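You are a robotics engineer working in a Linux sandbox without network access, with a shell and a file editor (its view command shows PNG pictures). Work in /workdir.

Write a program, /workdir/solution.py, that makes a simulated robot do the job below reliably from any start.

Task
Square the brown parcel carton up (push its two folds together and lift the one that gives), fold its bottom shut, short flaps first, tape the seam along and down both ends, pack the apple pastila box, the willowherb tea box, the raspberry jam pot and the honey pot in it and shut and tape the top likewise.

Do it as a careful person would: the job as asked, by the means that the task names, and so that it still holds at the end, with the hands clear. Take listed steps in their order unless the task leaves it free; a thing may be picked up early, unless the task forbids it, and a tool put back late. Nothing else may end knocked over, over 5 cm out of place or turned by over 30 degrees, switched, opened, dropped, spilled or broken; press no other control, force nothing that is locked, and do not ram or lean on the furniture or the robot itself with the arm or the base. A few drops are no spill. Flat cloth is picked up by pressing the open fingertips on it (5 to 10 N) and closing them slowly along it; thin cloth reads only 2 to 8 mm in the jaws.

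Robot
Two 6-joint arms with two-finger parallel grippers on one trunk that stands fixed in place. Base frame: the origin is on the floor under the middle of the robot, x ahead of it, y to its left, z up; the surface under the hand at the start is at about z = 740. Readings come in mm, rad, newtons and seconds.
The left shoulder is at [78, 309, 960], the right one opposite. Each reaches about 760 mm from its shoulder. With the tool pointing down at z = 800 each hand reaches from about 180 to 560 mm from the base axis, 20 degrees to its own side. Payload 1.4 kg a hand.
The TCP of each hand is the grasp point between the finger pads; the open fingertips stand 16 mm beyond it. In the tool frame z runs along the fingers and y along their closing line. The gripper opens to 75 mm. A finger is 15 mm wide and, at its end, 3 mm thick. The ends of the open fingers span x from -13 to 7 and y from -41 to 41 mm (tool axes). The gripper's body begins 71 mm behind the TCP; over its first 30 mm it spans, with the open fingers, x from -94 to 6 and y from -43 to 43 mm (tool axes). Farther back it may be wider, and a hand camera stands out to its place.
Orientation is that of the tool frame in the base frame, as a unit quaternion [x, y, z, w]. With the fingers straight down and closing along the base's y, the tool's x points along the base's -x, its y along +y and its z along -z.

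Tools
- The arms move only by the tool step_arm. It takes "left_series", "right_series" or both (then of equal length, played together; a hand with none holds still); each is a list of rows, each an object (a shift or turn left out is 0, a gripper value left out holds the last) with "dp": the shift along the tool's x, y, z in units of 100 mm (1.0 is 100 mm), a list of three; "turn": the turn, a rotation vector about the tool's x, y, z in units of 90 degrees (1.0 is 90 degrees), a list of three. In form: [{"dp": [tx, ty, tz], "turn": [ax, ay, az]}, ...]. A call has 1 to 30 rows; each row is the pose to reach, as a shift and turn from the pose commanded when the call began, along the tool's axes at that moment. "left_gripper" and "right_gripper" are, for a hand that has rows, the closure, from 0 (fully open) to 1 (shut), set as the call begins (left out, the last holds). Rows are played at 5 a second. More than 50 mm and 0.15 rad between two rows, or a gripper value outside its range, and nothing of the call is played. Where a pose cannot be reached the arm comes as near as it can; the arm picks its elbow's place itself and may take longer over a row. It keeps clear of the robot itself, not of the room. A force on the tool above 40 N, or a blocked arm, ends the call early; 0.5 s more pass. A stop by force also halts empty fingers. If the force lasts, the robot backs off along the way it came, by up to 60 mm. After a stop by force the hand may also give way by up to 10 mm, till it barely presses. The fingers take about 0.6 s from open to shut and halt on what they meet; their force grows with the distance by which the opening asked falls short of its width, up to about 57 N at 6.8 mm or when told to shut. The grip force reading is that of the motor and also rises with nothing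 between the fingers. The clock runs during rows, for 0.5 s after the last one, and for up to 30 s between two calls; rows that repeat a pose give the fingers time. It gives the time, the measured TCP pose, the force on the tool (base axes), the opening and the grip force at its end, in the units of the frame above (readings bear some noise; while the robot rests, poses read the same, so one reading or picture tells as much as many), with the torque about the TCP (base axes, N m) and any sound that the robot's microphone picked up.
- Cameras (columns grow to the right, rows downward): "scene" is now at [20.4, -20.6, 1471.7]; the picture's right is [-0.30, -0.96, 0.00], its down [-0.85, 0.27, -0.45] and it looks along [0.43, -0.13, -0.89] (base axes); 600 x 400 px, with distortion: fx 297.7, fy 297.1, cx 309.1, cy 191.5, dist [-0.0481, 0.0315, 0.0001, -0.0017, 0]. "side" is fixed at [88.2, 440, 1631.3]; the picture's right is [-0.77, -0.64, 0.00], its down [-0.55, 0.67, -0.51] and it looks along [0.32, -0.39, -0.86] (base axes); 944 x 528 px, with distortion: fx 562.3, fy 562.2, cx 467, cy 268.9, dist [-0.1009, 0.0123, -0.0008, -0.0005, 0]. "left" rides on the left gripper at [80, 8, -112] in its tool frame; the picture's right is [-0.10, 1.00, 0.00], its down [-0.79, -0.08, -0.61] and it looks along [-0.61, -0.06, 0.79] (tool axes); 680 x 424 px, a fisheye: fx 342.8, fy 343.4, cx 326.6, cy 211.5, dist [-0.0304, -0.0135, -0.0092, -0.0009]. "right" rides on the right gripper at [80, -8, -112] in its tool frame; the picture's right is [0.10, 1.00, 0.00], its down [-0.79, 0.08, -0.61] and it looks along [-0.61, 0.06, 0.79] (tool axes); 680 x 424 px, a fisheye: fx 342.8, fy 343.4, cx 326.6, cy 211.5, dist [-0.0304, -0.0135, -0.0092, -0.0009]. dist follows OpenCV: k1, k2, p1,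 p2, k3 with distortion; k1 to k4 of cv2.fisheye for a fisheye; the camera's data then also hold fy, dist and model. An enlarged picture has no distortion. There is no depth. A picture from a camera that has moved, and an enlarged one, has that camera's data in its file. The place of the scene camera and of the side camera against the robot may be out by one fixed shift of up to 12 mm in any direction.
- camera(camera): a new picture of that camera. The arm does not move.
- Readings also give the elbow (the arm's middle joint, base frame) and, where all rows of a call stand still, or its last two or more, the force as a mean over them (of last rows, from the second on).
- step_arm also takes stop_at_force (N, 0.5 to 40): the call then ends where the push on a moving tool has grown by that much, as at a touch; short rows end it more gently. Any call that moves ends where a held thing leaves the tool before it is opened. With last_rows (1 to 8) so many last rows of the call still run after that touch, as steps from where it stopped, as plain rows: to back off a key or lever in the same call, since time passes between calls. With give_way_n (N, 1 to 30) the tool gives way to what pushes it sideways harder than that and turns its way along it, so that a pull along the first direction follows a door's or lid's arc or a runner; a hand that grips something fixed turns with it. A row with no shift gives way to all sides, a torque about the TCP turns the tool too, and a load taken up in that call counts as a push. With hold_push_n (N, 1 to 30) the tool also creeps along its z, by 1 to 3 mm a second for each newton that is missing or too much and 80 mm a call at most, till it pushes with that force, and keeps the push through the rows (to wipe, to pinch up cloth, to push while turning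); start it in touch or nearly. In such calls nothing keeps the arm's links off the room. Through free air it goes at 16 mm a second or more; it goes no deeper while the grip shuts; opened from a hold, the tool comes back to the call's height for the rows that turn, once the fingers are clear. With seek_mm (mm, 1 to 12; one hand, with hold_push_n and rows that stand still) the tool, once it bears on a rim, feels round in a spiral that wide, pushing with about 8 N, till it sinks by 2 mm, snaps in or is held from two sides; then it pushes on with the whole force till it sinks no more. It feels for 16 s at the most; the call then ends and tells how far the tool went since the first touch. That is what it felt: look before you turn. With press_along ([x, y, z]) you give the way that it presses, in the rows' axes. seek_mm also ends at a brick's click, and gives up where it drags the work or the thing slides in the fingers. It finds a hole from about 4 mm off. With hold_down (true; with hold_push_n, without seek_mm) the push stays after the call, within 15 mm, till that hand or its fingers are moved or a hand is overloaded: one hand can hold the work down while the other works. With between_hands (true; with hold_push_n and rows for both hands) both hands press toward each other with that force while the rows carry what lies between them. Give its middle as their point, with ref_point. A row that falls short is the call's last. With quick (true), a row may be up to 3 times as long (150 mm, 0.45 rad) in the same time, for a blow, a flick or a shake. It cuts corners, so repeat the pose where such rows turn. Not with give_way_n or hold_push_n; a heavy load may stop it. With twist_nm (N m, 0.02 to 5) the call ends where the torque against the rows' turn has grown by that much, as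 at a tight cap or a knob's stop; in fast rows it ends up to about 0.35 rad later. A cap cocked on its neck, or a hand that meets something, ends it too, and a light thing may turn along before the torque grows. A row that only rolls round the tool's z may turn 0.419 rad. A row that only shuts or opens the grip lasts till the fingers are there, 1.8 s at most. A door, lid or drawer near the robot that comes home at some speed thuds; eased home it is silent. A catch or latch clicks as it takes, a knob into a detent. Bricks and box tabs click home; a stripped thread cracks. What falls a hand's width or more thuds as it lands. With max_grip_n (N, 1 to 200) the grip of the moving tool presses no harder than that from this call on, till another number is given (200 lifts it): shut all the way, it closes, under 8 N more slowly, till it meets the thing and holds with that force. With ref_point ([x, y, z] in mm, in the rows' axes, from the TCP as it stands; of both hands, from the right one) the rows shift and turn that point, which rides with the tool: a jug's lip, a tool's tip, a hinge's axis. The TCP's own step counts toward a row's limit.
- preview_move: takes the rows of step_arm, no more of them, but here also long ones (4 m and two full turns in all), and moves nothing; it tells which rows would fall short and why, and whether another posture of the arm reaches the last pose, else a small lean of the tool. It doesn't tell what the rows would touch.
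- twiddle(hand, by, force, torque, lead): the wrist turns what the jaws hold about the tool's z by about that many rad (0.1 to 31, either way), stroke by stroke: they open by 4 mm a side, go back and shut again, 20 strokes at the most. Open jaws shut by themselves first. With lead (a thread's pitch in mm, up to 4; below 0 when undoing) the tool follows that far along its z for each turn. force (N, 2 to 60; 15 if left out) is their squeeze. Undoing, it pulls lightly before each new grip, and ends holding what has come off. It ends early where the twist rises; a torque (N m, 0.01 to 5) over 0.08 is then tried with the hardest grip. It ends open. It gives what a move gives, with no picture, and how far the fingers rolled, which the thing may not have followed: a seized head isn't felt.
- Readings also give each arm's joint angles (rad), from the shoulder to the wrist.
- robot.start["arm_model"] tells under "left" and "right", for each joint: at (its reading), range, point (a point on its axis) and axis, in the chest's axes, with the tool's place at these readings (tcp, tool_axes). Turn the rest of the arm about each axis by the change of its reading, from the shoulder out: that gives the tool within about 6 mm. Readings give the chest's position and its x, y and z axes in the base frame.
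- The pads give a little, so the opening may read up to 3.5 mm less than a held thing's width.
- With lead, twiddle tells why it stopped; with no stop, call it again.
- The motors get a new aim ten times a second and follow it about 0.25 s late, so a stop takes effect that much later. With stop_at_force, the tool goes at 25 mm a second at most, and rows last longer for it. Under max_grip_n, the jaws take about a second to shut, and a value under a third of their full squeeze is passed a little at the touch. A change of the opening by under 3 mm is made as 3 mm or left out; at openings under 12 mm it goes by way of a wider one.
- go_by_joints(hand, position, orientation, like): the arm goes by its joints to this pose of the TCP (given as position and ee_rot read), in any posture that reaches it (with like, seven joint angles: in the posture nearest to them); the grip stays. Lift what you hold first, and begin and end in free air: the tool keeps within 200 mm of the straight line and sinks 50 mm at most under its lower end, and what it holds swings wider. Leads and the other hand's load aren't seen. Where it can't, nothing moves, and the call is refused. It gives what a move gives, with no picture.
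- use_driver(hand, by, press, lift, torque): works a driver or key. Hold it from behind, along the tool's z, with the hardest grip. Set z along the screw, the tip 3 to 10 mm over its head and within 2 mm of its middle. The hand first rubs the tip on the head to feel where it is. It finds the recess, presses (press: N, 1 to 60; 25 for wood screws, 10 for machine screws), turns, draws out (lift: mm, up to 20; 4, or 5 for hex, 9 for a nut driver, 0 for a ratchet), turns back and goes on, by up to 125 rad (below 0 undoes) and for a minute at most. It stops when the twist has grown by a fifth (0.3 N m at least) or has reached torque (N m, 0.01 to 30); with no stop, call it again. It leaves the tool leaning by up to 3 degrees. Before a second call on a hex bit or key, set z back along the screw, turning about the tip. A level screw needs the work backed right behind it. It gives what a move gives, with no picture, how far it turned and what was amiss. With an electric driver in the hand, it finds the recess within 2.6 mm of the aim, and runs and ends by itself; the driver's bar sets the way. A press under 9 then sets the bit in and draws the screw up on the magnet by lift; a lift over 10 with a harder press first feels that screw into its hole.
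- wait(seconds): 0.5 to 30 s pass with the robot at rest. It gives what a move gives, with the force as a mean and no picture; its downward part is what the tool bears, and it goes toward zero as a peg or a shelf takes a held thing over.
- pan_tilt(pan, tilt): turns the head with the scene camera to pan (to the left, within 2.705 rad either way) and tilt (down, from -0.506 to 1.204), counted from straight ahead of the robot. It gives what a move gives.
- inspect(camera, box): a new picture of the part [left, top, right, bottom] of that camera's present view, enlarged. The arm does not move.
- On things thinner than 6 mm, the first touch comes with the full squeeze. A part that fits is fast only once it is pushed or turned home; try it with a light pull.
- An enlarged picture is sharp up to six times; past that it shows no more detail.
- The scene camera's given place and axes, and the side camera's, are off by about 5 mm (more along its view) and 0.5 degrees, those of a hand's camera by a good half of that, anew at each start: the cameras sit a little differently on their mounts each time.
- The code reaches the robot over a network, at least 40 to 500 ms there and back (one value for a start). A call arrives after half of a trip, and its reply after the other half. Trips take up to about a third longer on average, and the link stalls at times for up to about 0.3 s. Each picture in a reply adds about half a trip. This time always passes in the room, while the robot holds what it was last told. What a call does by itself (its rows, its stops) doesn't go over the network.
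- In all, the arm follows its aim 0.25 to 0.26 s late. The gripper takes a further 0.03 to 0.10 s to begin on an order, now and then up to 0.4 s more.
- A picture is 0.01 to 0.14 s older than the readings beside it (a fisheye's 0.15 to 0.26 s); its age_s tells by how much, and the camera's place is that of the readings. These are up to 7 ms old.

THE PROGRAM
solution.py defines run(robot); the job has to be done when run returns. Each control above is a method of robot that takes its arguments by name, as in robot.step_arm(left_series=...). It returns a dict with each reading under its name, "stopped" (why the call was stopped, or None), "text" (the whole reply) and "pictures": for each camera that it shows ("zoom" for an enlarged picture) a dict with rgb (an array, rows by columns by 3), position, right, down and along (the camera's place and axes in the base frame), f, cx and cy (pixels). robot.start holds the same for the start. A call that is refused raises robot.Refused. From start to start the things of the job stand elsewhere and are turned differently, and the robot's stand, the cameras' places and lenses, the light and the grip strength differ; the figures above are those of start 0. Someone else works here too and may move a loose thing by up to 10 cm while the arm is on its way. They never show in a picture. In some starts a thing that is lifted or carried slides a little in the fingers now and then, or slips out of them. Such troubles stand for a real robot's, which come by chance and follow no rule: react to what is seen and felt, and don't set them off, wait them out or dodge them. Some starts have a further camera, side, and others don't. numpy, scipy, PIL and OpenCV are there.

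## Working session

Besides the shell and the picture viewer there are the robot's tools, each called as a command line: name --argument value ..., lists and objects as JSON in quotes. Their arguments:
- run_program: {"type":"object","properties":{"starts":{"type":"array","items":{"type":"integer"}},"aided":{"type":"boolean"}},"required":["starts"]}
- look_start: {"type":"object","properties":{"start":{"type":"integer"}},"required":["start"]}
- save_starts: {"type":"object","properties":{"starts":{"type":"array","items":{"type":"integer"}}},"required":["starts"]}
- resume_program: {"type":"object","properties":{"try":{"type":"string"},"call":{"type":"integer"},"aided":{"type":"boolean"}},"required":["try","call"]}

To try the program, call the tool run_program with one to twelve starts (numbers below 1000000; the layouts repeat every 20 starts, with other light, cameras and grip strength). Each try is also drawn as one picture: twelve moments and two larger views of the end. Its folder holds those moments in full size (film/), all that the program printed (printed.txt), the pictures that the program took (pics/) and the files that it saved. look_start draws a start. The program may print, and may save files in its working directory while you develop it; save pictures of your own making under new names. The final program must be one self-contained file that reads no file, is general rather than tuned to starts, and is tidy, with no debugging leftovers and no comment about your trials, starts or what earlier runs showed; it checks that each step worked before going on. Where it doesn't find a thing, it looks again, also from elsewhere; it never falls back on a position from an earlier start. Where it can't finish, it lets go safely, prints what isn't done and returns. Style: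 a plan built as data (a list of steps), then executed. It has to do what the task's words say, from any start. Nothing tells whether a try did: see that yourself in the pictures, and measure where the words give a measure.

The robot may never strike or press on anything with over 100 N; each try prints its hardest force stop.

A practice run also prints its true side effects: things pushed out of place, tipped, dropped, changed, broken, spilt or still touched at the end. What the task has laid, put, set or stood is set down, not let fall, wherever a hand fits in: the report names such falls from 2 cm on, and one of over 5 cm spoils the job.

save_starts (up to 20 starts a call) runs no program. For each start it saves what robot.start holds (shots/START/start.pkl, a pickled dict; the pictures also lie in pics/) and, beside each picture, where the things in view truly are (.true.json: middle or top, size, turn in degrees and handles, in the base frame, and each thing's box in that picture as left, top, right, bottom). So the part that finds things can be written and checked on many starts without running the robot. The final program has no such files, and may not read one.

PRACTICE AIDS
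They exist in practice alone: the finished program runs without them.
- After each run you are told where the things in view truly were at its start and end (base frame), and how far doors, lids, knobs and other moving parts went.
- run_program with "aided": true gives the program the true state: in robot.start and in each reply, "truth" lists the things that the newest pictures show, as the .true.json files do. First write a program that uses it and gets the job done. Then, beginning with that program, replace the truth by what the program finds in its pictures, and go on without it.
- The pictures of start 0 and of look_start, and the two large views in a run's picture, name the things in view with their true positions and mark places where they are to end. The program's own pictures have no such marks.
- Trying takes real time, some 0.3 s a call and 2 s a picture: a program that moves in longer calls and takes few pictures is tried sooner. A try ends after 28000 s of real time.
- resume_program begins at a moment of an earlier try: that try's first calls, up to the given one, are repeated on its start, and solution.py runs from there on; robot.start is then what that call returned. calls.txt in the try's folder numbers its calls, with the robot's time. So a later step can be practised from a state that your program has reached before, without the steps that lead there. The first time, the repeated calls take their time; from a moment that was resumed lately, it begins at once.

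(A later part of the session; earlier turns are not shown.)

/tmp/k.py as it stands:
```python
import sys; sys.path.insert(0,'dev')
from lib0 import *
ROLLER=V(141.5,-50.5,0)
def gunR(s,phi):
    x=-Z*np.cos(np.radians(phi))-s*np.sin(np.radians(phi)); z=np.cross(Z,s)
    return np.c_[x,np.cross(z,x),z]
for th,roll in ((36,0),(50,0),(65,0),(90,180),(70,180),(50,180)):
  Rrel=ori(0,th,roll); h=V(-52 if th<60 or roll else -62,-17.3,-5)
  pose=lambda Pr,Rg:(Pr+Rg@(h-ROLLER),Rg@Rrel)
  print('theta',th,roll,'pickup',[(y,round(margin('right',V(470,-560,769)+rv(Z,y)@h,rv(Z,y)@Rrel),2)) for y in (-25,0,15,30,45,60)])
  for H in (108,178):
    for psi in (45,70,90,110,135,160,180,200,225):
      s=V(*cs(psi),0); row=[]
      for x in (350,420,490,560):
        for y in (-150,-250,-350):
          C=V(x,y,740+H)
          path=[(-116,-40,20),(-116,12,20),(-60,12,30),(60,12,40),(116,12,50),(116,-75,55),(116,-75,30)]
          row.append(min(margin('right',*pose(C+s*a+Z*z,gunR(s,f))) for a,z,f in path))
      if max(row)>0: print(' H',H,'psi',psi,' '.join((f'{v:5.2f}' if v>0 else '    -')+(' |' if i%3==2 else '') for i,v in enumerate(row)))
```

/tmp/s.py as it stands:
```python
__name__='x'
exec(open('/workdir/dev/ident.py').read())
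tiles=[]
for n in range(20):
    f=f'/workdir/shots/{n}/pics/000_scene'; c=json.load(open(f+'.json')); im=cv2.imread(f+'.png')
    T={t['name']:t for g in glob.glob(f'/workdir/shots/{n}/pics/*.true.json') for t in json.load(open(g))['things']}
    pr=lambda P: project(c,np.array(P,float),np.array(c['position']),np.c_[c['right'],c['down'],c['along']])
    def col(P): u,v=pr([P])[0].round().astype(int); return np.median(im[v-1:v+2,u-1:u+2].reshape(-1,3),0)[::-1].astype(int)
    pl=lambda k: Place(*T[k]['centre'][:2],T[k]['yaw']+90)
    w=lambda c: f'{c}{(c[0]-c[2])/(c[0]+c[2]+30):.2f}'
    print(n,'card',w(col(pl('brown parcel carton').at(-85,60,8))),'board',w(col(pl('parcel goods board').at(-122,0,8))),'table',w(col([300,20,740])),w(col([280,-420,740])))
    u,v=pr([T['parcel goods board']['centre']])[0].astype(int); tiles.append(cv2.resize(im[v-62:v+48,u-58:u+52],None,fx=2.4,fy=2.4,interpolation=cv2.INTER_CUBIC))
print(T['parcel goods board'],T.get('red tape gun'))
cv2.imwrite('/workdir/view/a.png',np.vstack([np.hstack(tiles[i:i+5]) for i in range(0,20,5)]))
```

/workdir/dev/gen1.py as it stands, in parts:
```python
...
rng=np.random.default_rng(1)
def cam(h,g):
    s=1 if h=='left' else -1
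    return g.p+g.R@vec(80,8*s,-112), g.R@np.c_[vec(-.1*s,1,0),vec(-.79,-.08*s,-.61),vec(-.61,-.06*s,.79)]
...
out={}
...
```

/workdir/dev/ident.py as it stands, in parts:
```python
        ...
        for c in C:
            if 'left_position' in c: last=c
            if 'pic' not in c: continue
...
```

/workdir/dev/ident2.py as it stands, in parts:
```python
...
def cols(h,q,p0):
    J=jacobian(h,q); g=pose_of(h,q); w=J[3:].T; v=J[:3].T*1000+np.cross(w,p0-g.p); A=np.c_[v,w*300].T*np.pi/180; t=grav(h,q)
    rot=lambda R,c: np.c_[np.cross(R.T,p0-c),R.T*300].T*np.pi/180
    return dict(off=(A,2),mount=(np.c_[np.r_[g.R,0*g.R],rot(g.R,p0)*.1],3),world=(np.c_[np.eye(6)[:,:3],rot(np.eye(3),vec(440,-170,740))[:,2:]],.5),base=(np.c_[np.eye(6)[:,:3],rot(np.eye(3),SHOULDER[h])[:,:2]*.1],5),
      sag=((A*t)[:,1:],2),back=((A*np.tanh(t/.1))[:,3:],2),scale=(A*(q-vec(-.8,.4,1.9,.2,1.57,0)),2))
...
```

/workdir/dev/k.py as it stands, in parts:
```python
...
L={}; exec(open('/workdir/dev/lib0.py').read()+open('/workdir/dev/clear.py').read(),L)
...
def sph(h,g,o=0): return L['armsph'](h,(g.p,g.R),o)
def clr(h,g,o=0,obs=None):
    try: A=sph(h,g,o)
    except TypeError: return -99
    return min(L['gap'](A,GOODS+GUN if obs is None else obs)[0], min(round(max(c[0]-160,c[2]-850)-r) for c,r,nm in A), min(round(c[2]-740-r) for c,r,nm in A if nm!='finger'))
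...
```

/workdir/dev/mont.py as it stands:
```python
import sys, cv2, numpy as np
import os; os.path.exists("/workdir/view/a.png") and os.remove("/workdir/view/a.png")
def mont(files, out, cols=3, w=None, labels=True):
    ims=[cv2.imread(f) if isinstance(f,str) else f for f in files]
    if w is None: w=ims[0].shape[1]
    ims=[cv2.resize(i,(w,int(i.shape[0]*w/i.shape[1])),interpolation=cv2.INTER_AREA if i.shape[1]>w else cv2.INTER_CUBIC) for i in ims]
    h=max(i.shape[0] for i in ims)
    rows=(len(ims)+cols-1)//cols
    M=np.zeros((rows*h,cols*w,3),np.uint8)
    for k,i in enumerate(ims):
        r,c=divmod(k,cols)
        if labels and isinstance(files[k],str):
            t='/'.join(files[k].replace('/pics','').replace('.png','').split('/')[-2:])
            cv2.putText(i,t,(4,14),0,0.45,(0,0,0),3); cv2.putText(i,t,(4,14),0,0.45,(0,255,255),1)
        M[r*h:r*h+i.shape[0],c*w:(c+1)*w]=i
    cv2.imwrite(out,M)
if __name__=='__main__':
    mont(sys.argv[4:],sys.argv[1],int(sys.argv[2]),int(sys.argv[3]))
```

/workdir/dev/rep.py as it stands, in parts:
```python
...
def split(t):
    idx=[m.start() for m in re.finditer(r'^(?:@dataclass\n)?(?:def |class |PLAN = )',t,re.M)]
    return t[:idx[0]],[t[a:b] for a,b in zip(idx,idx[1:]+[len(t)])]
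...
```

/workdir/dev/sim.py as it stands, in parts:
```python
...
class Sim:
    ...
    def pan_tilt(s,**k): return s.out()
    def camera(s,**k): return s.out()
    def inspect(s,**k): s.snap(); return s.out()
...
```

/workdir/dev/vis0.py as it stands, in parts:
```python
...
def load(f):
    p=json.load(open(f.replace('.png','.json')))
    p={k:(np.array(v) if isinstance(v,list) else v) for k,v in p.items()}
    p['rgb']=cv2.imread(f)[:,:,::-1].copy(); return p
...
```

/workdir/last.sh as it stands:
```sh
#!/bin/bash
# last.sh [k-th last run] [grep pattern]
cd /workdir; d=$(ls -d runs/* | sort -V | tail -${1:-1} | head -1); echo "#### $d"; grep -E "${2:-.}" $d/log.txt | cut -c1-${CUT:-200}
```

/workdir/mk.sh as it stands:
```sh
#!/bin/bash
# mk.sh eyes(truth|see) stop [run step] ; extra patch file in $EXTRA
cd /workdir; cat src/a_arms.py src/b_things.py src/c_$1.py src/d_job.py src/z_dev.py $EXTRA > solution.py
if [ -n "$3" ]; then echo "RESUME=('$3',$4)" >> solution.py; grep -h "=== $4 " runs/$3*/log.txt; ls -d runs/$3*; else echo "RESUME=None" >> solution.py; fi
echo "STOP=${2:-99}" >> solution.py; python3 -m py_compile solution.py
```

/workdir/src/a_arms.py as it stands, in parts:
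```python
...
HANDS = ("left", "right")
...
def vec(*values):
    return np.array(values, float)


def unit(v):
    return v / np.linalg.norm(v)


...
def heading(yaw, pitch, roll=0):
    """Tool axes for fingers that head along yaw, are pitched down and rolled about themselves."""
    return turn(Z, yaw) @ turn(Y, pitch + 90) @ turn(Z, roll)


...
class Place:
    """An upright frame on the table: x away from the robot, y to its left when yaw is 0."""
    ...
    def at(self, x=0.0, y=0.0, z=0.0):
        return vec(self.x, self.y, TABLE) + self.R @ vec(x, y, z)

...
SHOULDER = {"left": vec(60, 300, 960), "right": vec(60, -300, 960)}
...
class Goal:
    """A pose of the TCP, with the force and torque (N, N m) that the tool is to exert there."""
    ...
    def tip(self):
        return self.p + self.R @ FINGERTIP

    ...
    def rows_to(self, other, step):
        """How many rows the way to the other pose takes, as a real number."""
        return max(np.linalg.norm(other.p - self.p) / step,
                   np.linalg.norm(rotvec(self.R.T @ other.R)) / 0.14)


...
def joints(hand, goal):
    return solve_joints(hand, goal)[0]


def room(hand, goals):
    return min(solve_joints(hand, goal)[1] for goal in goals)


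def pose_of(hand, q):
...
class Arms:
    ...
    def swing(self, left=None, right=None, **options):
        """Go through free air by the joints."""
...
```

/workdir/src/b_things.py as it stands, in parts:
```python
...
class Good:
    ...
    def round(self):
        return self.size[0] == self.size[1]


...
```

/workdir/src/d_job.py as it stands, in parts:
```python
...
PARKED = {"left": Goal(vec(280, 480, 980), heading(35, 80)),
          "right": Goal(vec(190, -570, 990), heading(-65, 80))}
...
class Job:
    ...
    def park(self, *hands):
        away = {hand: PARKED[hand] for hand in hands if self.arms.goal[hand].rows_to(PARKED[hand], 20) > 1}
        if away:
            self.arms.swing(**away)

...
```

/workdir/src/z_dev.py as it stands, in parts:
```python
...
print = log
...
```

View /workdir/view/a.png

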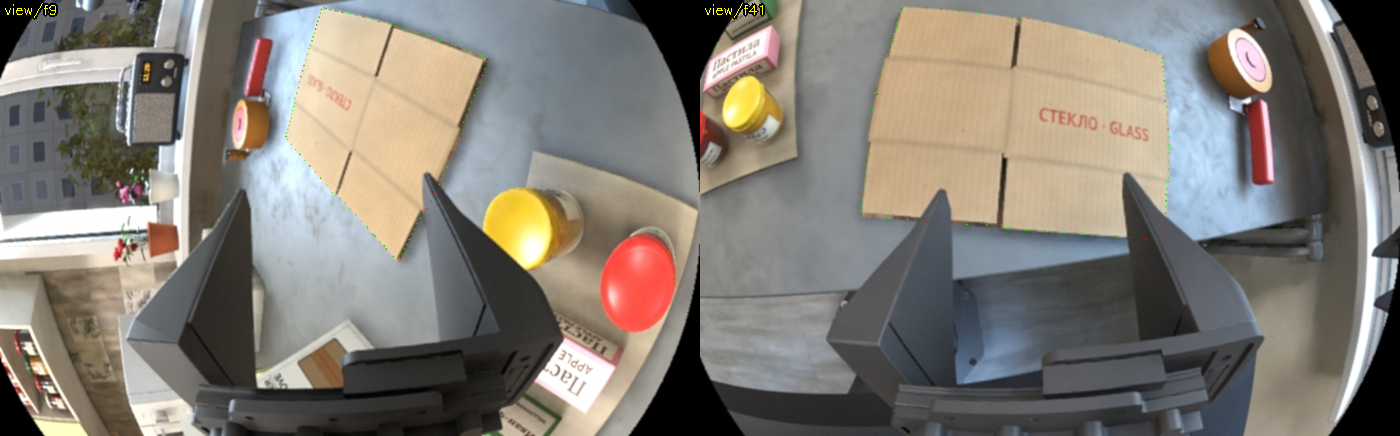

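```bash
cd /workdir && cat > dev/gen2.py <<'E'
exec(open('/workdir/dev/gen1.py').read().split("out={}")[0])
import pickle
exec(open('/workdir/dev/ident2.py').read().split("'rb'))")[1].split('for use')[0])
pl=Place(440,-165); ring=np.array([pl.at(x,y,5) for x,y in((-120,100),(120,100),(120,-240),(-120,-240))])
P=(ring[:,None]+(np.roll(ring,-1,0)-ring)[:,None]*np.linspace(.03,.97,12)[:,None]).reshape(-1,3); Dd=np.repeat(np.roll(ring,-1,0)-ring,12,0)*.01
def pj(P,p,R): d=(P-p)@R; r=np.hypot(d[:,0],d[:,1]); return 335*d[:,:2]/r[:,None]*np.arctan2(r,d[:,2])[:,None]
TASK={h:[] for h in HANDS}
for d in ('048_start0','052_start0','055_start0','056_start0'):
    for c in pickle.load(open(f'/workdir/runs/{d}/calls.pkl','rb')):
        for h in HANDS:
            if h+'_position' in c:
                g=Goal(vec(*c[h+'_position']),Rotation.from_quat(c[h+'_ee_rot']).as_matrix())
                if g.rows_to(PARKED[h],20)>3: TASK[h].append(joints(h,g))
TASK['left']+=[joints('left',Goal(vec(x,y,800),heading(a,85))) for x,y in((420,60),(430,150),(510,100),(350,-90)) for a in(-130,-60,20)]*10
use=['off','mount','base']; out={}
for h in HANDS:
    other=sph(*[(k,PARKED[k]) for k in HANDS if k!=h][0],75)
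    def ok(q):
        g=pose_of(h,q)
        if not(g.tip[2]>860 and room(h,[g])>.15 and clr(h,g,75,O+other)>40 and g.p[1]>-600): return False
        A=sph(h,g,75); return L['gap']([a for a in A if a[2] in('cam','finger','heel','plate')],[a for a in A if a[2]=='upper']+[(SHOULDER[h]-Z*z,65,'b') for z in(0,50,100)])[0]>40
    Q=[]
    while len(Q)<120:
        q=rng.uniform(vec(-1.4,-.5,.3,-1.2,.4,-1.85),vec(1.2 if h=='right' else 0,1.2,2.6,1.35,2.7,1.85)); g=pose_of(h,q)
        if not(860<g.tip[2]<1130): continue
        p,R=cam(h,g); v=p-P.mean(0)
        if unit(v)[2]<.75 or not 270<np.linalg.norm(v)<450: continue
        uv=pj(P,p,R); vis=(abs(uv[:,0])<290)&(uv[:,1]>-185)&(uv[:,1]<70)&~((abs(uv[:,0])>75)&(abs(uv[:,0])<100+(uv[:,1]+60)*.8)&(uv[:,1]>-60))
        if vis.mean()<.7 or vis.reshape(4,12).mean(1).min()<.4 or not ok(q): continue
        d=pj(P+Dd,p,R)-uv; n=d[:,::-1]*[1,-1]/np.linalg.norm(d,axis=1)[:,None]
        J=np.array([((pj(P,p+e[:3],Rotation.from_rotvec(e[3:]/300).as_matrix()@R)-uv)*n).sum(1)[vis] for e in np.eye(6)]).T/.5
        H=np.linalg.inv(np.linalg.inv(J.T@J)+np.eye(6)*.5); c=cols(h,q,p); A=np.hstack([c[k][0] for k in use]); Q.append((q,A.T@H@A))
    M=0
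    for q in TASK[h]: c=cols(h,q,pose_of(h,q).tip); A=np.hstack([c[k][0]*(k!='mount') for k in use])[:3]; M=M+A.T@A/len(TASK[h])
    prior=np.diag(1/np.r_[[1.5]*6,[2.5]*6,2,2,2,7,7]**2); cost=lambda S: np.sqrt(np.trace(np.linalg.solve(prior+sum(s[1] for s in S),M)))
    S=[]
    for k in range(8): S.append(min(Q,key=lambda c:cost(S+[c]))); print(round(cost(S),1),end=' ')
    for k in range(24): S.pop(0); S.append(min(Q,key=lambda c:cost(S+[c])+any(c is s for s in S)))
    print(cost([]),cost(S)); import itertools
    N=[joints(h,PARKED[h])]+[np.radians(np.degrees(s[0]).round()) for s in S]
    W=np.array([[np.abs(a-b).max()+100*(not all(ok(a+(b-a)*t) for t in np.linspace(.15,.85,8))) for a in N] for b in N])
    best=min(itertools.permutations(range(1,9)),key=lambda o:sum(W[a,b] for a,b in zip((0,)+o,o+(0,)))); print(sum(W[a,b] for a,b in zip((0,)+best,best+(0,))))
    out[h]=[tuple(int(round(v)) for v in np.degrees(N[i])) for i in best]
print(out)
E
time python3 dev/gen2.py
```

```text
4.7 2.9 2.1 1.8 1.6 1.4 1.3 1.2 24.357360169185796 1.212267780332492
9.878563566287905
5.7 3.4 2.1 1.8 1.6 1.5 1.4 1.3 20.243205907282967 1.2172362703135347
11.286271350292806
{'left': [(-44, 50, 51, 38, 105, 97), (-71, 35, 77, 63, 46, 101), (-73, 25, 99, 46, 46, 91), (-49, 12, 114, -5, 96, 103), (-40, 49, 50, 52, 132, -38), (-42, 43, 68, 66, 102, -70), (-29, 30, 99, 44, 143, -89), (-30, 43, 83, 8, 146, -87)], 'right': [(-10, 17, 99, 74, 66, -28), (-14, -1, 107, 55, 77, -105), (47, 44, 92, 75, 145, -95), (65, 1, 127, 38, 141, -72), (27, 17, 100, 74, 112, 69), (-33, 49, 67, 69, 38, 82), (-41, 31, 121, 59, 29, 94), (-58, 3, 142, 14, 25, 91)]}
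real	1m21.187s
user	1m19.869s
sys	0m1.482s
```

```bash
cd /workdir && cat > dev/x2.py <<'E'

QS={'left': [(-44, 50, 51, 38, 105, 97), (-71, 35, 77, 63, 46, 101), (-73, 25, 99, 46, 46, 91), (-49, 12, 114, -5, 96, 103), (-40, 49, 50, 52, 132, -38), (-42, 43, 68, 66, 102, -70), (-29, 30, 99, 44, 143, -89), (-30, 43, 83, 8, 146, -87)], 'right': [(-10, 17, 99, 74, 66, -28), (-14, -1, 107, 55, 77, -105), (47, 44, 92, 75, 145, -95), (65, 1, 127, 38, 141, -72), (27, 17, 100, 74, 112, 69), (-33, 49, 67, 69, 38, 82), (-41, 31, 121, 59, 29, 94), (-58, 3, 142, 14, 25, 91)]}
def survey(job):
    r=job.arms.robot; job.arms.swing(**PARKED)
    r.pan_tilt(pan=-.42,tilt=.92); c=r.camera(camera='scene')['pictures'].get('scene')
    for P,half in ((vec(440,-235,740),260),(vec(500,110,780),170),(vec(470,-560,770),210)):
        if not c: break
        d=(P-c['position'])@np.c_[c['right'],c['down'],c['along']]; u,v=d[:2]/d[2]*c['f']+[c['cx'],c['cy']]; k=half/d[2]*c['f']
        r.inspect(camera='scene',box=[int(u-k),int(v-k),int(u+k),int(v+k)])
    for h in HANDS:
        for q in QS[h]:
            job.arms.swing(**{h:pose_of(h,np.radians(q))},hold=1); r.camera(camera=h)
        job.park(h)
    r.pan_tilt(pan=1.5,tilt=0)
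PLAN=[('survey',survey)]
E
EXTRA=dev/x2.py ./mk.sh truth 99 && python3 dev/dry2.py 3
```

```text
START 3
=== 1 @38 end t=68 cpu=1
```

run_program --starts '[0]' --aided true

```text
start 0: the program ran to its end; ended at 73 s after 41 calls; force stops 0; side effects: none; picture: runs/058_start0/film.png
truly, at the start (base frame, mm): brown parcel carton middle [466.0, -163.0, 742.0], turned -114.0 degrees; apple pastila box middle [515.0, 89.0, 765.0], turned -97.0 degrees; brown parcel carton inside top [425.0, -145.0, 813.0], turned -114.0 degrees; willowherb tea box middle [599.0, 78.0, 783.0], turned -97.0 degrees; raspberry jam pot middle [434.0, 144.0, 785.0], turned -97.0 degrees; honey pot middle [423.0, 57.0, 785.0], turned -97.0 degrees; brown parcel carton back bottom flap middle [330.0, -256.0, 751.0], turned to 0.0 degrees (shut 90.0, open 0.0); brown parcel carton front bottom flap middle [387.0, -128.0, 742.0], turned to 0.0 degrees (shut 90.0, open 0.0); brown parcel carton right bottom flap middle [322.0, -285.0, 744.0], turned to -0.0 degrees (shut 90.0, open 0.0); brown parcel carton left bottom flap middle [403.0, -102.0, 748.0], turned to 0.0 degrees (shut 90.0, open 0.0); brown parcel carton back wall middle [410.0, -291.0, 751.0], turned to 178.0 degrees (shut 90.0, open 0.0); brown parcel carton left wall middle [478.0, -136.0, 748.0], turned to 2.0 degrees (shut 90.0, open 0.0); brown parcel carton back top flap middle [489.0, -326.0, 751.0], turned to 0.0 degrees (shut 90.0, open 0.0); brown parcel carton front top flap middle [545.0, -198.0, 742.0], turned to 0.0 degrees (shut 90.0, open 0.0); brown parcel carton left top flap middle [553.0, -169.0, 748.0], turned to 0.0 degrees (shut 90.0, open 0.0); parcel goods board middle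 [508.0, 90.0, 744.0], turned -97.0 degrees
truly, at the end (base frame, mm): brown parcel carton middle [466.0, -163.0, 742.0], turned -114.0 degrees; apple pastila box middle [515.0, 89.0, 765.0], turned -97.0 degrees; brown parcel carton inside top [425.0, -145.0, 813.0], turned -114.0 degrees; willowherb tea box middle [599.0, 78.0, 783.0], turned -97.0 degrees; raspberry jam pot middle [434.0, 144.0, 785.0], turned -97.0 degrees; honey pot middle [423.0, 57.0, 785.0], turned -97.0 degrees; radio tuning knob middle [391.0, -803.0, 946.0], turned to 0.0 degrees (shut 0.0, open 270.0); radio volume knob middle [438.0, -803.0, 946.0], turned to 0.0 degrees (shut 0.0, open 270.0); red tape gun middle [472.0, -561.0, 769.0], turned 29.0 degrees; brown parcel carton right bottom flap middle [322.0, -285.0, 744.0], turned to -0.0 degrees (shut 90.0, open 0.0); brown parcel carton right wall middle [397.0, -319.0, 744.0], turned to 2.0 degrees (shut 90.0, open 0.0); brown parcel carton back bottom flap middle [330.0, -256.0, 751.0], turned to 0.0 degrees (shut 90.0, open 0.0); brown parcel carton back wall middle [410.0, -291.0, 751.0], turned to 178.0 degrees (shut 90.0, open 0.0); brown parcel carton right top flap middle [473.0, -352.0, 744.0], turned to -0.0 degrees (shut 90.0, open 0.0); radio middle [490.0, -854.0, 986.0], turned 180.0 degrees; brown parcel carton back top flap middle [489.0, -326.0, 751.0], turned to 0.0 degrees (shut 90.0, open 0.0)
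truly, parts that move: brown parcel carton back bottom flap turns from 90 (shut) to 0 (open) degrees: 0 at the start, 0 to 0 on the way, 0 at the end; brown parcel carton front bottom flap turns from 90 (shut) to 0 (open) degrees: 0 at the start, 0 to 0 on the way, 0 at the end; brown parcel carton right bottom flap turns from 90 (shut) to 0 (open) degrees: -0 at the start, -0 to -0 on the way, -0 at the end; brown parcel carton left bottom flap turns from 90 (shut) to 0 (open) degrees: 0 at the start, 0 to 0 on the way, 0 at the end; brown parcel carton back wall turns from 90 (shut) to 0 (open) degrees: 178 at the start, 178 to 178 on the way, 178 at the end; brown parcel carton left wall turns from 90 (shut) to 0 (open) degrees: 2 at the start, 2 to 2 on the way, 2 at the end; brown parcel carton back top flap turns from 90 (shut) to 0 (open) degrees: 0 at the start, 0 to 0 on the way, 0 at the end; brown parcel carton front top flap turns from 90 (shut) to 0 (open) degrees: 0 at the start, 0 to 0 on the way, 0 at the end
```

```bash
cd /workdir && ./last.sh 1 | tail -3; python3 -c "
import pickle,cv2; C=pickle.load(open('runs/058_start0/calls.pkl','rb')); print(C[2]['pic'],C[4]['pic'], cv2.imread('runs/058_start0/v005_zoom.png').shape)"; python3 dev/mont.py view/a.png 3 560 runs/058_start0/v*_zoom.png
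```

```text
[38] survey:865 R(355,-426,953) e(-1,0,-1) F(0,-1,-1) o75 | c(466,-163,742) y-24 t0
[40] park:391 R(189,-572,973) e(-2,0,-1) F(-1,3,-2) o75 | c(466,-163,742) y-24 t0
=== 1 @41 end t=70 cpu=1
{'position': array([  30.4,  -34.3, 1486. ]), 'right': array([-0.4085, -0.9128,  0.    ]), 'down': array([-0.727 ,  0.3253, -0.6047]), 'along': array([ 0.552 , -0.247 , -0.7965]), 'f': 297.7, 'cx': 309.1, 'cy': 191.5, 'fy': 297.1, 'dist': array([-0.0481,  0.0315,  0.0001, -0.0017,  0.    ]), 'model': 'radial', 'age_s': 0.025} {'position': array([  30.4,  -34.3, 1486. ]), 'right': array([-0.4085, -0.9128,  0.    ]), 'down': array([-0.727 ,  0.3253, -0.6047]), 'along': array([ 0.552 , -0.247 , -0.7964]), 'f': 898.6, 'cx': 675.4, 'cy': 44.3, 'age_s': 0.015} (396, 600, 3)
```

View /workdir/view/a.png

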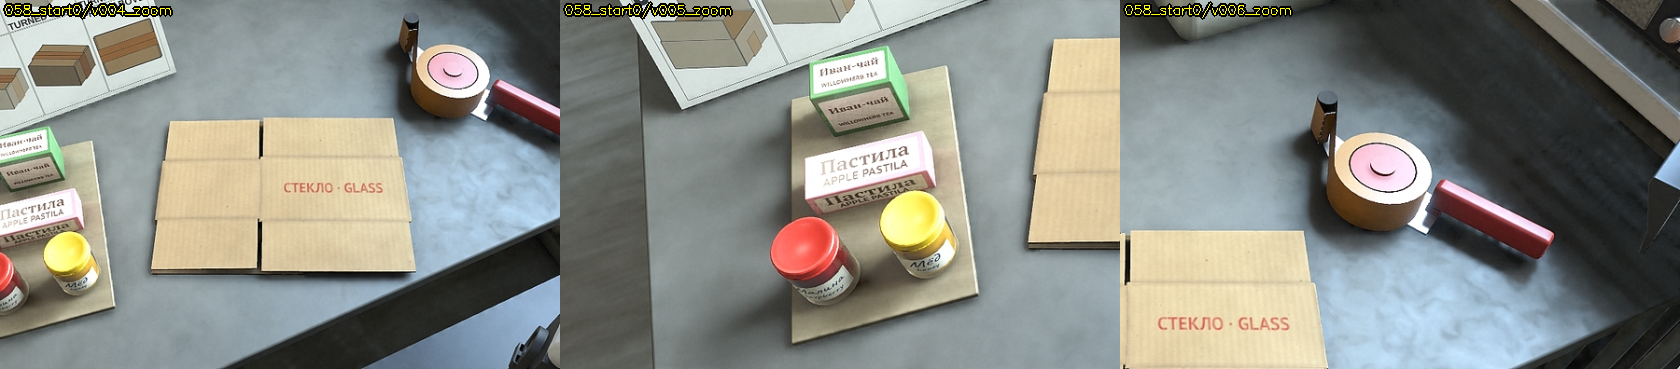

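```bash
cd /workdir && sed -i "s/pl('parcel goods board').at(-122,0,8)/pl('apple pastila box').at(-128,0,8)/; s/T\['parcel goods board'\]\['centre'\]/T['apple pastila box']['centre']/; s/T\['parcel goods board'\]/T.get('parcel goods board')/; s/fx=2.4,fy=2.4/fx=2,fy=2/; s/v-62:v+48/v-55:v+55/" /tmp/s.py && python3 /tmp/s.py
```

```text
0 card [226 205 162]0.15 board [119 111  92]0.11 table [146 159 162]-0.05 [179 205 226]-0.11
1 card [220 194 162]0.14 board [165 154 135]0.09 table [152 161 172]-0.06 [188 230 255]-0.14
2 card [173 156 124]0.15 board [120 114  94]0.11 table [109 120 124]-0.06 [158 189 219]-0.15
3 card [197 171 135]0.17 board [93 87 74]0.10 table [120 123 124]-0.01 [161 192 220]-0.14
4 card [184 158 122]0.18 board [157 144 122]0.11 table [118 121 118]0.00 [157 185 210]-0.13
5 card [222 197 156]0.16 board [79 77 72]0.04 table [141 147 147]-0.02 [197 218 238]-0.09
6 card [188 169 140]0.13 board [101 106 106]-0.02 table [123 134 143]-0.07 [143 177 217]-0.19
7 card [210 190 151]0.15 board [148 139 115]0.11 table [132 143 145]-0.04 [176 209 244]-0.15
8 card [167 150 122]0.14 board [130 122 107]0.09 table [111 122 131]-0.07 [140 169 197]-0.16
9 card [226 202 166]0.14 board [129 121 105]0.09 table [148 157 163]-0.04 [193 223 251]-0.12
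10 card [183 159 123]0.18 board [134 123 100]0.13 table [118 126 127]-0.03 [166 190 212]-0.11
11 card [229 200 158]0.17 board [94 85 66]0.15 table [137 144 146]-0.03 [208 234 254]-0.09
12 card [199 168 129]0.20 board [133 119 102]0.12 table [129 132 135]-0.02 [167 190 213]-0.11
13 card [193 172 140]0.15 board [100 104 102]-0.01 table [112 118 123]-0.04 [162 191 222]-0.14
14 card [182 155 115]0.20 board [124 107  80]0.19 table [123 127 120]0.01 [161 184 202]-0.10
15 card [205 181 148]0.15 board [94 84 68]0.14 table [128 136 142]-0.05 [179 208 245]-0.15
16 card [203 179 145]0.15 board [115 108  90]0.11 table [125 132 136]-0.04 [156 194 226]-0.17
17 card [237 226 195]0.09 board [76 67 59]0.10 table [139 155 168]-0.09 [215 242 255]-0.08
18 card [192 166 128]0.18 board [107  97  80]0.12 table [119 125 125]-0.02 [177 198 216]-0.09
19 card [214 186 156]0.14 board [181 168 154]0.07 table [134 141 151]-0.05 [168 196 236]-0.16
None None
```

View /workdir/view/a.png

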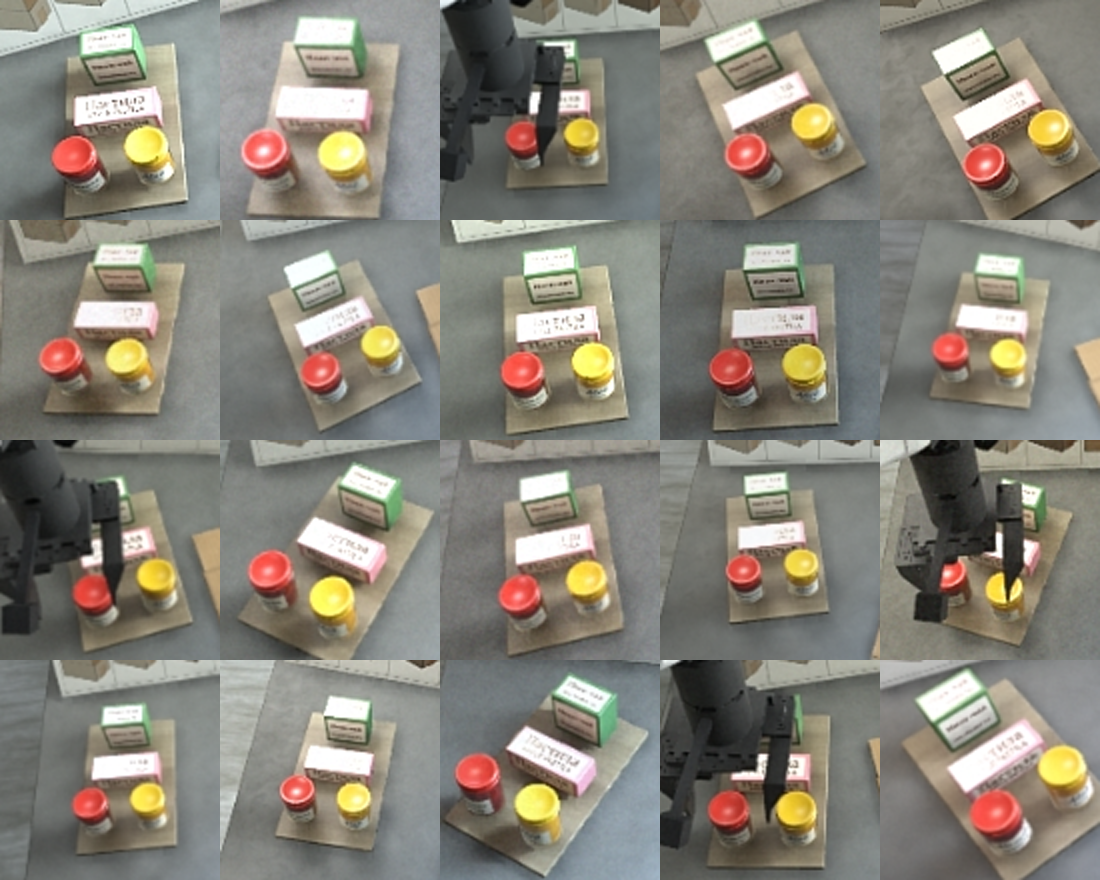

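```bash
cd /workdir && sed -i "s/    r.pan_tilt(pan=1.5,tilt=0)/    r.pan_tilt(pan=1.5,tilt=0); job.arms.swing(**{h:pose_of(h,np.radians([s*50,0,80,0,90,0])) for h,s in zip(HANDS,(1.5,-.2))})/" dev/x2.py && EXTRA=dev/x2.py ./mk.sh truth 99 && python3 dev/dry2.py 3
```

```text
START 3
=== 1 @39 end t=73 cpu=1
```

run_program --starts '[17,14,4,8,19]' --aided true

```text
start 17: the program ran to its end; ended at 76 s after 42 calls; force stops 0; side effects: none; picture: runs/059_start17/film.png
truly, at the start (base frame, mm): brown parcel carton middle [422.0, -179.0, 742.0], turned -71.0 degrees; apple pastila box middle [528.0, 114.0, 765.0], turned -119.0 degrees; brown parcel carton inside top [380.0, -194.0, 813.0], turned -71.0 degrees; willowherb tea box middle [602.0, 74.0, 783.0], turned -119.0 degrees; raspberry jam pot middle [472.0, 195.0, 785.0], turned -119.0 degrees; honey pot middle [430.0, 118.0, 785.0], turned -119.0 degrees; brown parcel carton left bottom flap middle [334.0, -178.0, 748.0], turned to 0.0 degrees (shut 90.0, open 0.0); brown parcel carton front bottom flap middle [341.0, -208.0, 742.0], turned to 0.0 degrees (shut 90.0, open 0.0); brown parcel carton left wall middle [412.0, -151.0, 748.0], turned to 2.0 degrees (shut 90.0, open 0.0); brown parcel carton back bottom flap middle [387.0, -340.0, 751.0], turned to 0.0 degrees (shut 90.0, open 0.0); brown parcel carton back wall middle [468.0, -311.0, 751.0], turned to 178.0 degrees (shut 90.0, open 0.0); brown parcel carton left top flap middle [490.0, -124.0, 748.0], turned to 0.0 degrees (shut 90.0, open 0.0); brown parcel carton front top flap middle [504.0, -151.0, 742.0], turned to 0.0 degrees (shut 90.0, open 0.0); brown parcel carton back top flap middle [550.0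, -283.0, 751.0], turned to 0.0 degrees (shut 90.0, open 0.0); red tape gun middle [452.0, -572.0, 769.0], turned -2.0 degrees; parcel goods board middle [521.0, 118.0, 744.0], turned -119.0 degrees
truly, at the end (base frame, mm): brown parcel carton middle [422.0, -179.0, 742.0], turned -71.0 degrees; apple pastila box middle [528.0, 114.0, 765.0], turned -119.0 degrees; brown parcel carton inside top [380.0, -194.0, 813.0], turned -71.0 degrees; willowherb tea box middle [602.0, 74.0, 783.0], turned -119.0 degrees; raspberry jam pot middle [472.0, 195.0, 785.0], turned -119.0 degrees; honey pot middle [430.0, 118.0, 785.0], turned -119.0 degrees
truly, parts that move: brown parcel carton left bottom flap turns from 90 (shut) to 0 (open) degrees: 0 at the start, 0 to 0 on the way, 0 at the end; brown parcel carton front bottom flap turns from 90 (shut) to 0 (open) degrees: 0 at the start, 0 to 0 on the way, 0 at the end; brown parcel carton left wall turns from 90 (shut) to 0 (open) degrees: 2 at the start, 2 to 2 on the way, 2 at the end; brown parcel carton back bottom flap turns from 90 (shut) to 0 (open) degrees: 0 at the start, 0 to 0 on the way, 0 at the end; brown parcel carton back wall turns from 90 (shut) to 0 (open) degrees: 178 at the start, 178 to 178 on the way, 178 at the end; brown parcel carton left top flap turns from 90 (shut) to 0 (open) degrees: 0 at the start, 0 to 0 on the way, 0 at the end; brown parcel carton front top flap turns from 90 (shut) to 0 (open) degrees: 0 at the start, 0 to 0 on the way, 0 at the end; brown parcel carton back top flap turns from 90 (shut) to 0 (open) degrees: 0 at the start, 0 to 0 on the way, 0 at the end

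start 14: the program ran to its end; ended at 87 s after 42 calls; force stops 0; side effects: none; picture: runs/059_start14/film.png
truly, at the start (base frame, mm): brown parcel carton middle [421.0, -172.0, 742.0], turned -96.0 degrees; apple pastila box middle [510.0, 96.0, 765.0], turned -111.0 degrees; brown parcel carton inside top [377.0, -168.0, 813.0], turned -96.0 degrees; willowherb tea box middle [588.0, 65.0, 783.0], turned -111.0 degrees; raspberry jam pot middle [444.0, 169.0, 785.0], turned -111.0 degrees; honey pot middle [412.0, 87.0, 785.0], turned -111.0 degrees; brown parcel carton back bottom flap middle [322.0, -303.0, 751.0], turned to 0.0 degrees (shut 90.0, open 0.0); brown parcel carton front bottom flap middle [335.0, -164.0, 742.0], turned to 0.0 degrees (shut 90.0, open 0.0); brown parcel carton left bottom flap middle [342.0, -134.0, 748.0], turned to 0.0 degrees (shut 90.0, open 0.0); brown parcel carton back wall middle [408.0, -312.0, 751.0], turned to 178.0 degrees (shut 90.0, open 0.0); brown parcel carton left wall middle [424.0, -142.0, 748.0], turned to 2.0 degrees (shut 90.0, open 0.0); parcel goods board middle [503.0, 98.0, 744.0], turned -111.0 degrees; brown parcel carton back top flap middle [493.0, -320.0, 751.0], turned to 0.0 degrees (shut 90.0, open 0.0); brown parcel carton left top flap middle [506.0, -150.0, 748.0], turned to 0.0 degrees (shut 90.0, open 0.0); brown parcel carton front top flap middle [507.0, -181.0, 742.0], turned to 0.0 degrees (shut 90.0, open 0.0); brown parcel carton right top flap middle [487.0, -350.0, 744.0], turned to -0.0 degrees (shut 90.0, open 0.0)
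truly, at the end (base frame, mm): brown parcel carton middle [421.0, -172.0, 742.0], turned -96.0 degrees; apple pastila box middle [510.0, 96.0, 765.0], turned -111.0 degrees; brown parcel carton inside top [377.0, -168.0, 813.0], turned -96.0 degrees; willowherb tea box middle [588.0, 65.0, 783.0], turned -111.0 degrees; raspberry jam pot middle [444.0, 169.0, 785.0], turned -111.0 degrees; honey pot middle [412.0, 87.0, 785.0], turned -111.0 degrees
truly, parts that move: brown parcel carton back bottom flap turns from 90 (shut) to 0 (open) degrees: 0 at the start, 0 to 0 on the way, 0 at the end; brown parcel carton front bottom flap turns from 90 (shut) to 0 (open) degrees: 0 at the start, 0 to 0 on the way, 0 at the end; brown parcel carton left bottom flap turns from 90 (shut) to 0 (open) degrees: 0 at the start, 0 to 0 on the way, 0 at the end; brown parcel carton back wall turns from 90 (shut) to 0 (open) degrees: 178 at the start, 178 to 178 on the way, 178 at the end; brown parcel carton left wall turns from 90 (shut) to 0 (open) degrees: 2 at the start, 2 to 2 on the way, 2 at the end; brown parcel carton back top flap turns from 90 (shut) to 0 (open) degrees: 0 at the start, 0 to 0 on the way, 0 at the end; brown parcel carton left top flap turns from 90 (shut) to 0 (open) degrees: 0 at the start, 0 to 0 on the way, 0 at the end; brown parcel carton front top flap turns from 90 (shut) to 0 (open) degrees: 0 at the start, 0 to 0 on the way, 0 at the end

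start 4: the program ran to its end; ended at 86 s after 42 calls; force stops 0; side effects: none; picture: runs/059_start4/film.png
truly, at the start (base frame, mm): brown parcel carton middle [437.0, -175.0, 742.0], turned -75.0 degrees; apple pastila box middle [500.0, 108.0, 765.0], turned -76.0 degrees; brown parcel carton inside top [394.0, -187.0, 813.0], turned -75.0 degrees; willowherb tea box middle [582.0, 128.0, 783.0], turned -76.0 degrees; raspberry jam pot middle [404.0, 130.0, 785.0], turned -76.0 degrees; honey pot middle [425.0, 44.0, 785.0], turned -76.0 degrees; brown parcel carton left bottom flap middle [349.0, -168.0, 748.0], turned to 0.0 degrees (shut 90.0, open 0.0); brown parcel carton front bottom flap middle [353.0, -198.0, 742.0], turned to 0.0 degrees (shut 90.0, open 0.0); brown parcel carton left wall middle [429.0, -146.0, 748.0], turned to 2.0 degrees (shut 90.0, open 0.0); brown parcel carton back bottom flap middle [391.0, -333.0, 751.0], turned to 0.0 degrees (shut 90.0, open 0.0); brown parcel carton back wall middle [474.0, -310.0, 751.0], turned to 178.0 degrees (shut 90.0, open 0.0); brown parcel carton left top flap middle [508.0, -124.0, 748.0], turned to 0.0 degrees (shut 90.0, open 0.0); brown parcel carton front top flap middle [520.0, -152.0, 742.0], turned to 0.0 degrees (shut 90.0, open 0.0); brown parcel carton back top flap middle [557.0, -287.0, 751.0], turned to 0.0 degrees (shut 90.0, open 0.0); parcel goods board middle [492.0, 106.0, 744.0], turned -76.0 degrees
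truly, at the end (base frame, mm): brown parcel carton middle [437.0, -175.0, 742.0], turned -75.0 degrees; apple pastila box middle [500.0, 108.0, 765.0], turned -76.0 degrees; brown parcel carton inside top [394.0, -187.0, 813.0], turned -75.0 degrees; willowherb tea box middle [582.0, 128.0, 783.0], turned -76.0 degrees; raspberry jam pot middle [404.0, 130.0, 785.0], turned -76.0 degrees; honey pot middle [425.0, 44.0, 785.0], turned -76.0 degrees
truly, parts that move: brown parcel carton left bottom flap turns from 90 (shut) to 0 (open) degrees: 0 at the start, 0 to 0 on the way, 0 at the end; brown parcel carton front bottom flap turns from 90 (shut) to 0 (open) degrees: 0 at the start, 0 to 0 on the way, 0 at the end; brown parcel carton left wall turns from 90 (shut) to 0 (open) degrees: 2 at the start, 2 to 2 on the way, 2 at the end; brown parcel carton back bottom flap turns from 90 (shut) to 0 (open) degrees: 0 at the start, 0 to 0 on the way, 0 at the end; brown parcel carton back wall turns from 90 (shut) to 0 (open) degrees: 178 at the start, 178 to 178 on the way, 178 at the end; brown parcel carton left top flap turns from 90 (shut) to 0 (open) degrees: 0 at the start, 0 to 0 on the way, 0 at the end; brown parcel carton front top flap turns from 90 (shut) to 0 (open) degrees: 0 at the start, 0 to 0 on the way, 0 at the end; brown parcel carton back top flap turns from 90 (shut) to 0 (open) degrees: 0 at the start, 0 to 0 on the way, 0 at the end

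start 8: the program ran to its end; ended at 78 s after 42 calls; force stops 0; side effects: none; picture: runs/059_start8/film.png
truly, at the start (base frame, mm): brown parcel carton middle [439.0, -143.0, 742.0], turned -103.0 degrees; apple pastila box middle [503.0, 124.0, 765.0], turned -88.0 degrees; brown parcel carton inside top [395.0, -133.0, 813.0], turned -103.0 degrees; willowherb tea box middle [587.0, 127.0, 783.0], turned -88.0 degrees; raspberry jam pot middle [413.0, 165.0, 785.0], turned -88.0 degrees; honey pot middle [417.0, 77.0, 785.0], turned -88.0 degrees; brown parcel carton left bottom flap middle [365.0, -95.0, 748.0], turned to 0.0 degrees (shut 90.0, open 0.0); brown parcel carton front bottom flap middle [355.0, -123.0, 742.0], turned to 0.0 degrees (shut 90.0, open 0.0); brown parcel carton back bottom flap middle [323.0, -260.0, 751.0], turned to 0.0 degrees (shut 90.0, open 0.0); brown parcel carton left wall middle [445.0, -114.0, 748.0], turned to 2.0 degrees (shut 90.0, open 0.0); brown parcel carton right bottom flap middle [320.0, -290.0, 744.0], turned to -0.0 degrees (shut 90.0, open 0.0); brown parcel carton back wall middle [407.0, -279.0, 751.0], turned to 178.0 degrees (shut 90.0, open 0.0); brown parcel carton right wall middle [400.0, -309.0, 744.0], turned to 2.0 degrees (shut 90.0, open 0.0); brown parcel carton left top flap middle [526.0, -132.0, 748.0], turned to 0.0 degrees (shut 90.0, open 0.0); brown parcel carton front top flap middle [523.0, -163.0, 742.0], turned to 0.0 degrees (shut 90.0, open 0.0); brown parcel carton back top flap middle [491.0, -299.0, 751.0], turned to 0.0 degrees (shut 90.0, open 0.0)
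truly, at the end (base frame, mm): brown parcel carton middle [439.0, -143.0, 742.0], turned -103.0 degrees; apple pastila box middle [503.0, 124.0, 765.0], turned -88.0 degrees; brown parcel carton inside top [395.0, -133.0, 813.0], turned -103.0 degrees; willowherb tea box middle [587.0, 127.0, 783.0], turned -88.0 degrees; raspberry jam pot middle [413.0, 165.0, 785.0], turned -88.0 degrees; honey pot middle [417.0, 77.0, 785.0], turned -88.0 degrees
truly, parts that move: brown parcel carton left bottom flap turns from 90 (shut) to 0 (open) degrees: 0 at the start, 0 to 0 on the way, 0 at the end; brown parcel carton front bottom flap turns from 90 (shut) to 0 (open) degrees: 0 at the start, 0 to 0 on the way, 0 at the end; brown parcel carton back bottom flap turns from 90 (shut) to 0 (open) degrees: 0 at the start, 0 to 0 on the way, 0 at the end; brown parcel carton left wall turns from 90 (shut) to 0 (open) degrees: 2 at the start, 2 to 2 on the way, 2 at the end; brown parcel carton right bottom flap turns from 90 (shut) to 0 (open) degrees: -0 at the start, -0 to -0 on the way, -0 at the end; brown parcel carton back wall turns from 90 (shut) to 0 (open) degrees: 178 at the start, 178 to 178 on the way, 178 at the end; brown parcel carton right wall turns from 90 (shut) to 0 (open) degrees: 2 at the start, 2 to 2 on the way, 2 at the end; brown parcel carton left top flap turns from 90 (shut) to 0 (open) degrees: 0 at the start, 0 to 0 on the way, 0 at the end

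start 19: the program ran to its end; ended at 75 s after 42 calls; force stops 0; side effects: none; picture: runs/059_start19/film.png
truly, at the start (base frame, mm): brown parcel carton middle [420.0, -174.0, 742.0], turned -100.0 degrees; apple pastila box middle [506.0, 99.0, 765.0], turned -68.0 degrees; brown parcel carton inside top [376.0, -166.0, 813.0], turned -100.0 degrees; willowherb tea box middle [583.0, 131.0, 783.0], turned -68.0 degrees; raspberry jam pot middle [408.0, 106.0, 785.0], turned -68.0 degrees; honey pot middle [441.0, 25.0, 785.0], turned -68.0 degrees; brown parcel carton left bottom flap middle [344.0, -130.0, 748.0], turned to 0.0 degrees (shut 90.0, open 0.0); brown parcel carton front bottom flap middle [335.0, -159.0, 742.0], turned to 0.0 degrees (shut 90.0, open 0.0); brown parcel carton left wall middle [425.0, -145.0, 748.0], turned to 2.0 degrees (shut 90.0, open 0.0); brown parcel carton back bottom flap middle [310.0, -297.0, 751.0], turned to 0.0 degrees (shut 90.0, open 0.0); brown parcel carton right bottom flap middle [309.0, -327.0, 744.0], turned to -0.0 degrees (shut 90.0, open 0.0); brown parcel carton back wall middle [395.0, -312.0, 751.0], turned to 178.0 degrees (shut 90.0, open 0.0); brown parcel carton left top flap middle [506.0, -159.0, 748.0], turned to 0.0 degrees (shut 90.0, open 0.0); brown parcel carton right wall middle [390.0, -342.0, 744.0], turned to 2.0 degrees (shut 90.0, open 0.0); brown parcel carton front top flap middle [505.0, -189.0, 742.0], turned to 0.0 degrees (shut 90.0, open 0.0); brown parcel carton back top flap middle [480.0, -327.0, 751.0], turned to 0.0 degrees (shut 90.0, open 0.0)
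truly, at the end (base frame, mm): brown parcel carton middle [420.0, -174.0, 742.0], turned -100.0 degrees; apple pastila box middle [506.0, 99.0, 765.0], turned -68.0 degrees; brown parcel carton inside top [376.0, -166.0, 813.0], turned -100.0 degrees; willowherb tea box middle [583.0, 131.0, 783.0], turned -68.0 degrees; raspberry jam pot middle [408.0, 106.0, 785.0], turned -68.0 degrees; honey pot middle [441.0, 25.0, 785.0], turned -68.0 degrees
truly, parts that move: brown parcel carton left bottom flap turns from 90 (shut) to 0 (open) degrees: 0 at the start, 0 to 0 on the way, 0 at the end; brown parcel carton front bottom flap turns from 90 (shut) to 0 (open) degrees: 0 at the start, 0 to 0 on the way, 0 at the end; brown parcel carton left wall turns from 90 (shut) to 0 (open) degrees: 2 at the start, 2 to 2 on the way, 2 at the end; brown parcel carton back bottom flap turns from 90 (shut) to 0 (open) degrees: 0 at the start, 0 to 0 on the way, 0 at the end; brown parcel carton right bottom flap turns from 90 (shut) to 0 (open) degrees: -0 at the start, -0 to -0 on the way, -0 at the end; brown parcel carton back wall turns from 90 (shut) to 0 (open) degrees: 178 at the start, 178 to 178 on the way, 178 at the end; brown parcel carton left top flap turns from 90 (shut) to 0 (open) degrees: 0 at the start, 0 to 0 on the way, 0 at the end; brown parcel carton right wall turns from 90 (shut) to 0 (open) degrees: 2 at the start, 2 to 2 on the way, 2 at the end
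```

```bash
cd /workdir && python3 -c "
import cv2,numpy as np
r=[np.hstack([cv2.imread(f'runs/059_start{n}/v005_zoom.png')[20:370,190:480] for n in (17,14,4,8,19)]),np.hstack([cv2.imread(f'runs/059_start{n}/v006_zoom.png')[70:340,180:470] for n in (17,14,4,8,19)])]
cv2.imwrite('view/a.png',np.vstack(r))"; grep -h -o '"name": "parcel goods board"[^}]*' shots/0/pics/*.true.json | head -1;  grep -h -o '"name": "red tape gun"[^}]*' shots/*/pics/*.true.json | head -1
```

```text
"name": "parcel goods board", "centre": [508.0, 90.0, 744.0], "size": [160.0, 260.0, 8.0], "yaw": -97.0, "tilt": 0, "foot_top_z": [740.0, 748.0], "box": [65, 175, 169, 302]
"name": "red tape gun", "centre": [494.0, -564.0, 769.0], "size": [307.0, 125.0, 58.0], "yaw": 5.0, "tilt": 0, "foot_top_z": [740.0, 798.0], "handles": [[402.0, -590.0, 769.0]], "box": [-30, 203, 16, 299]
```

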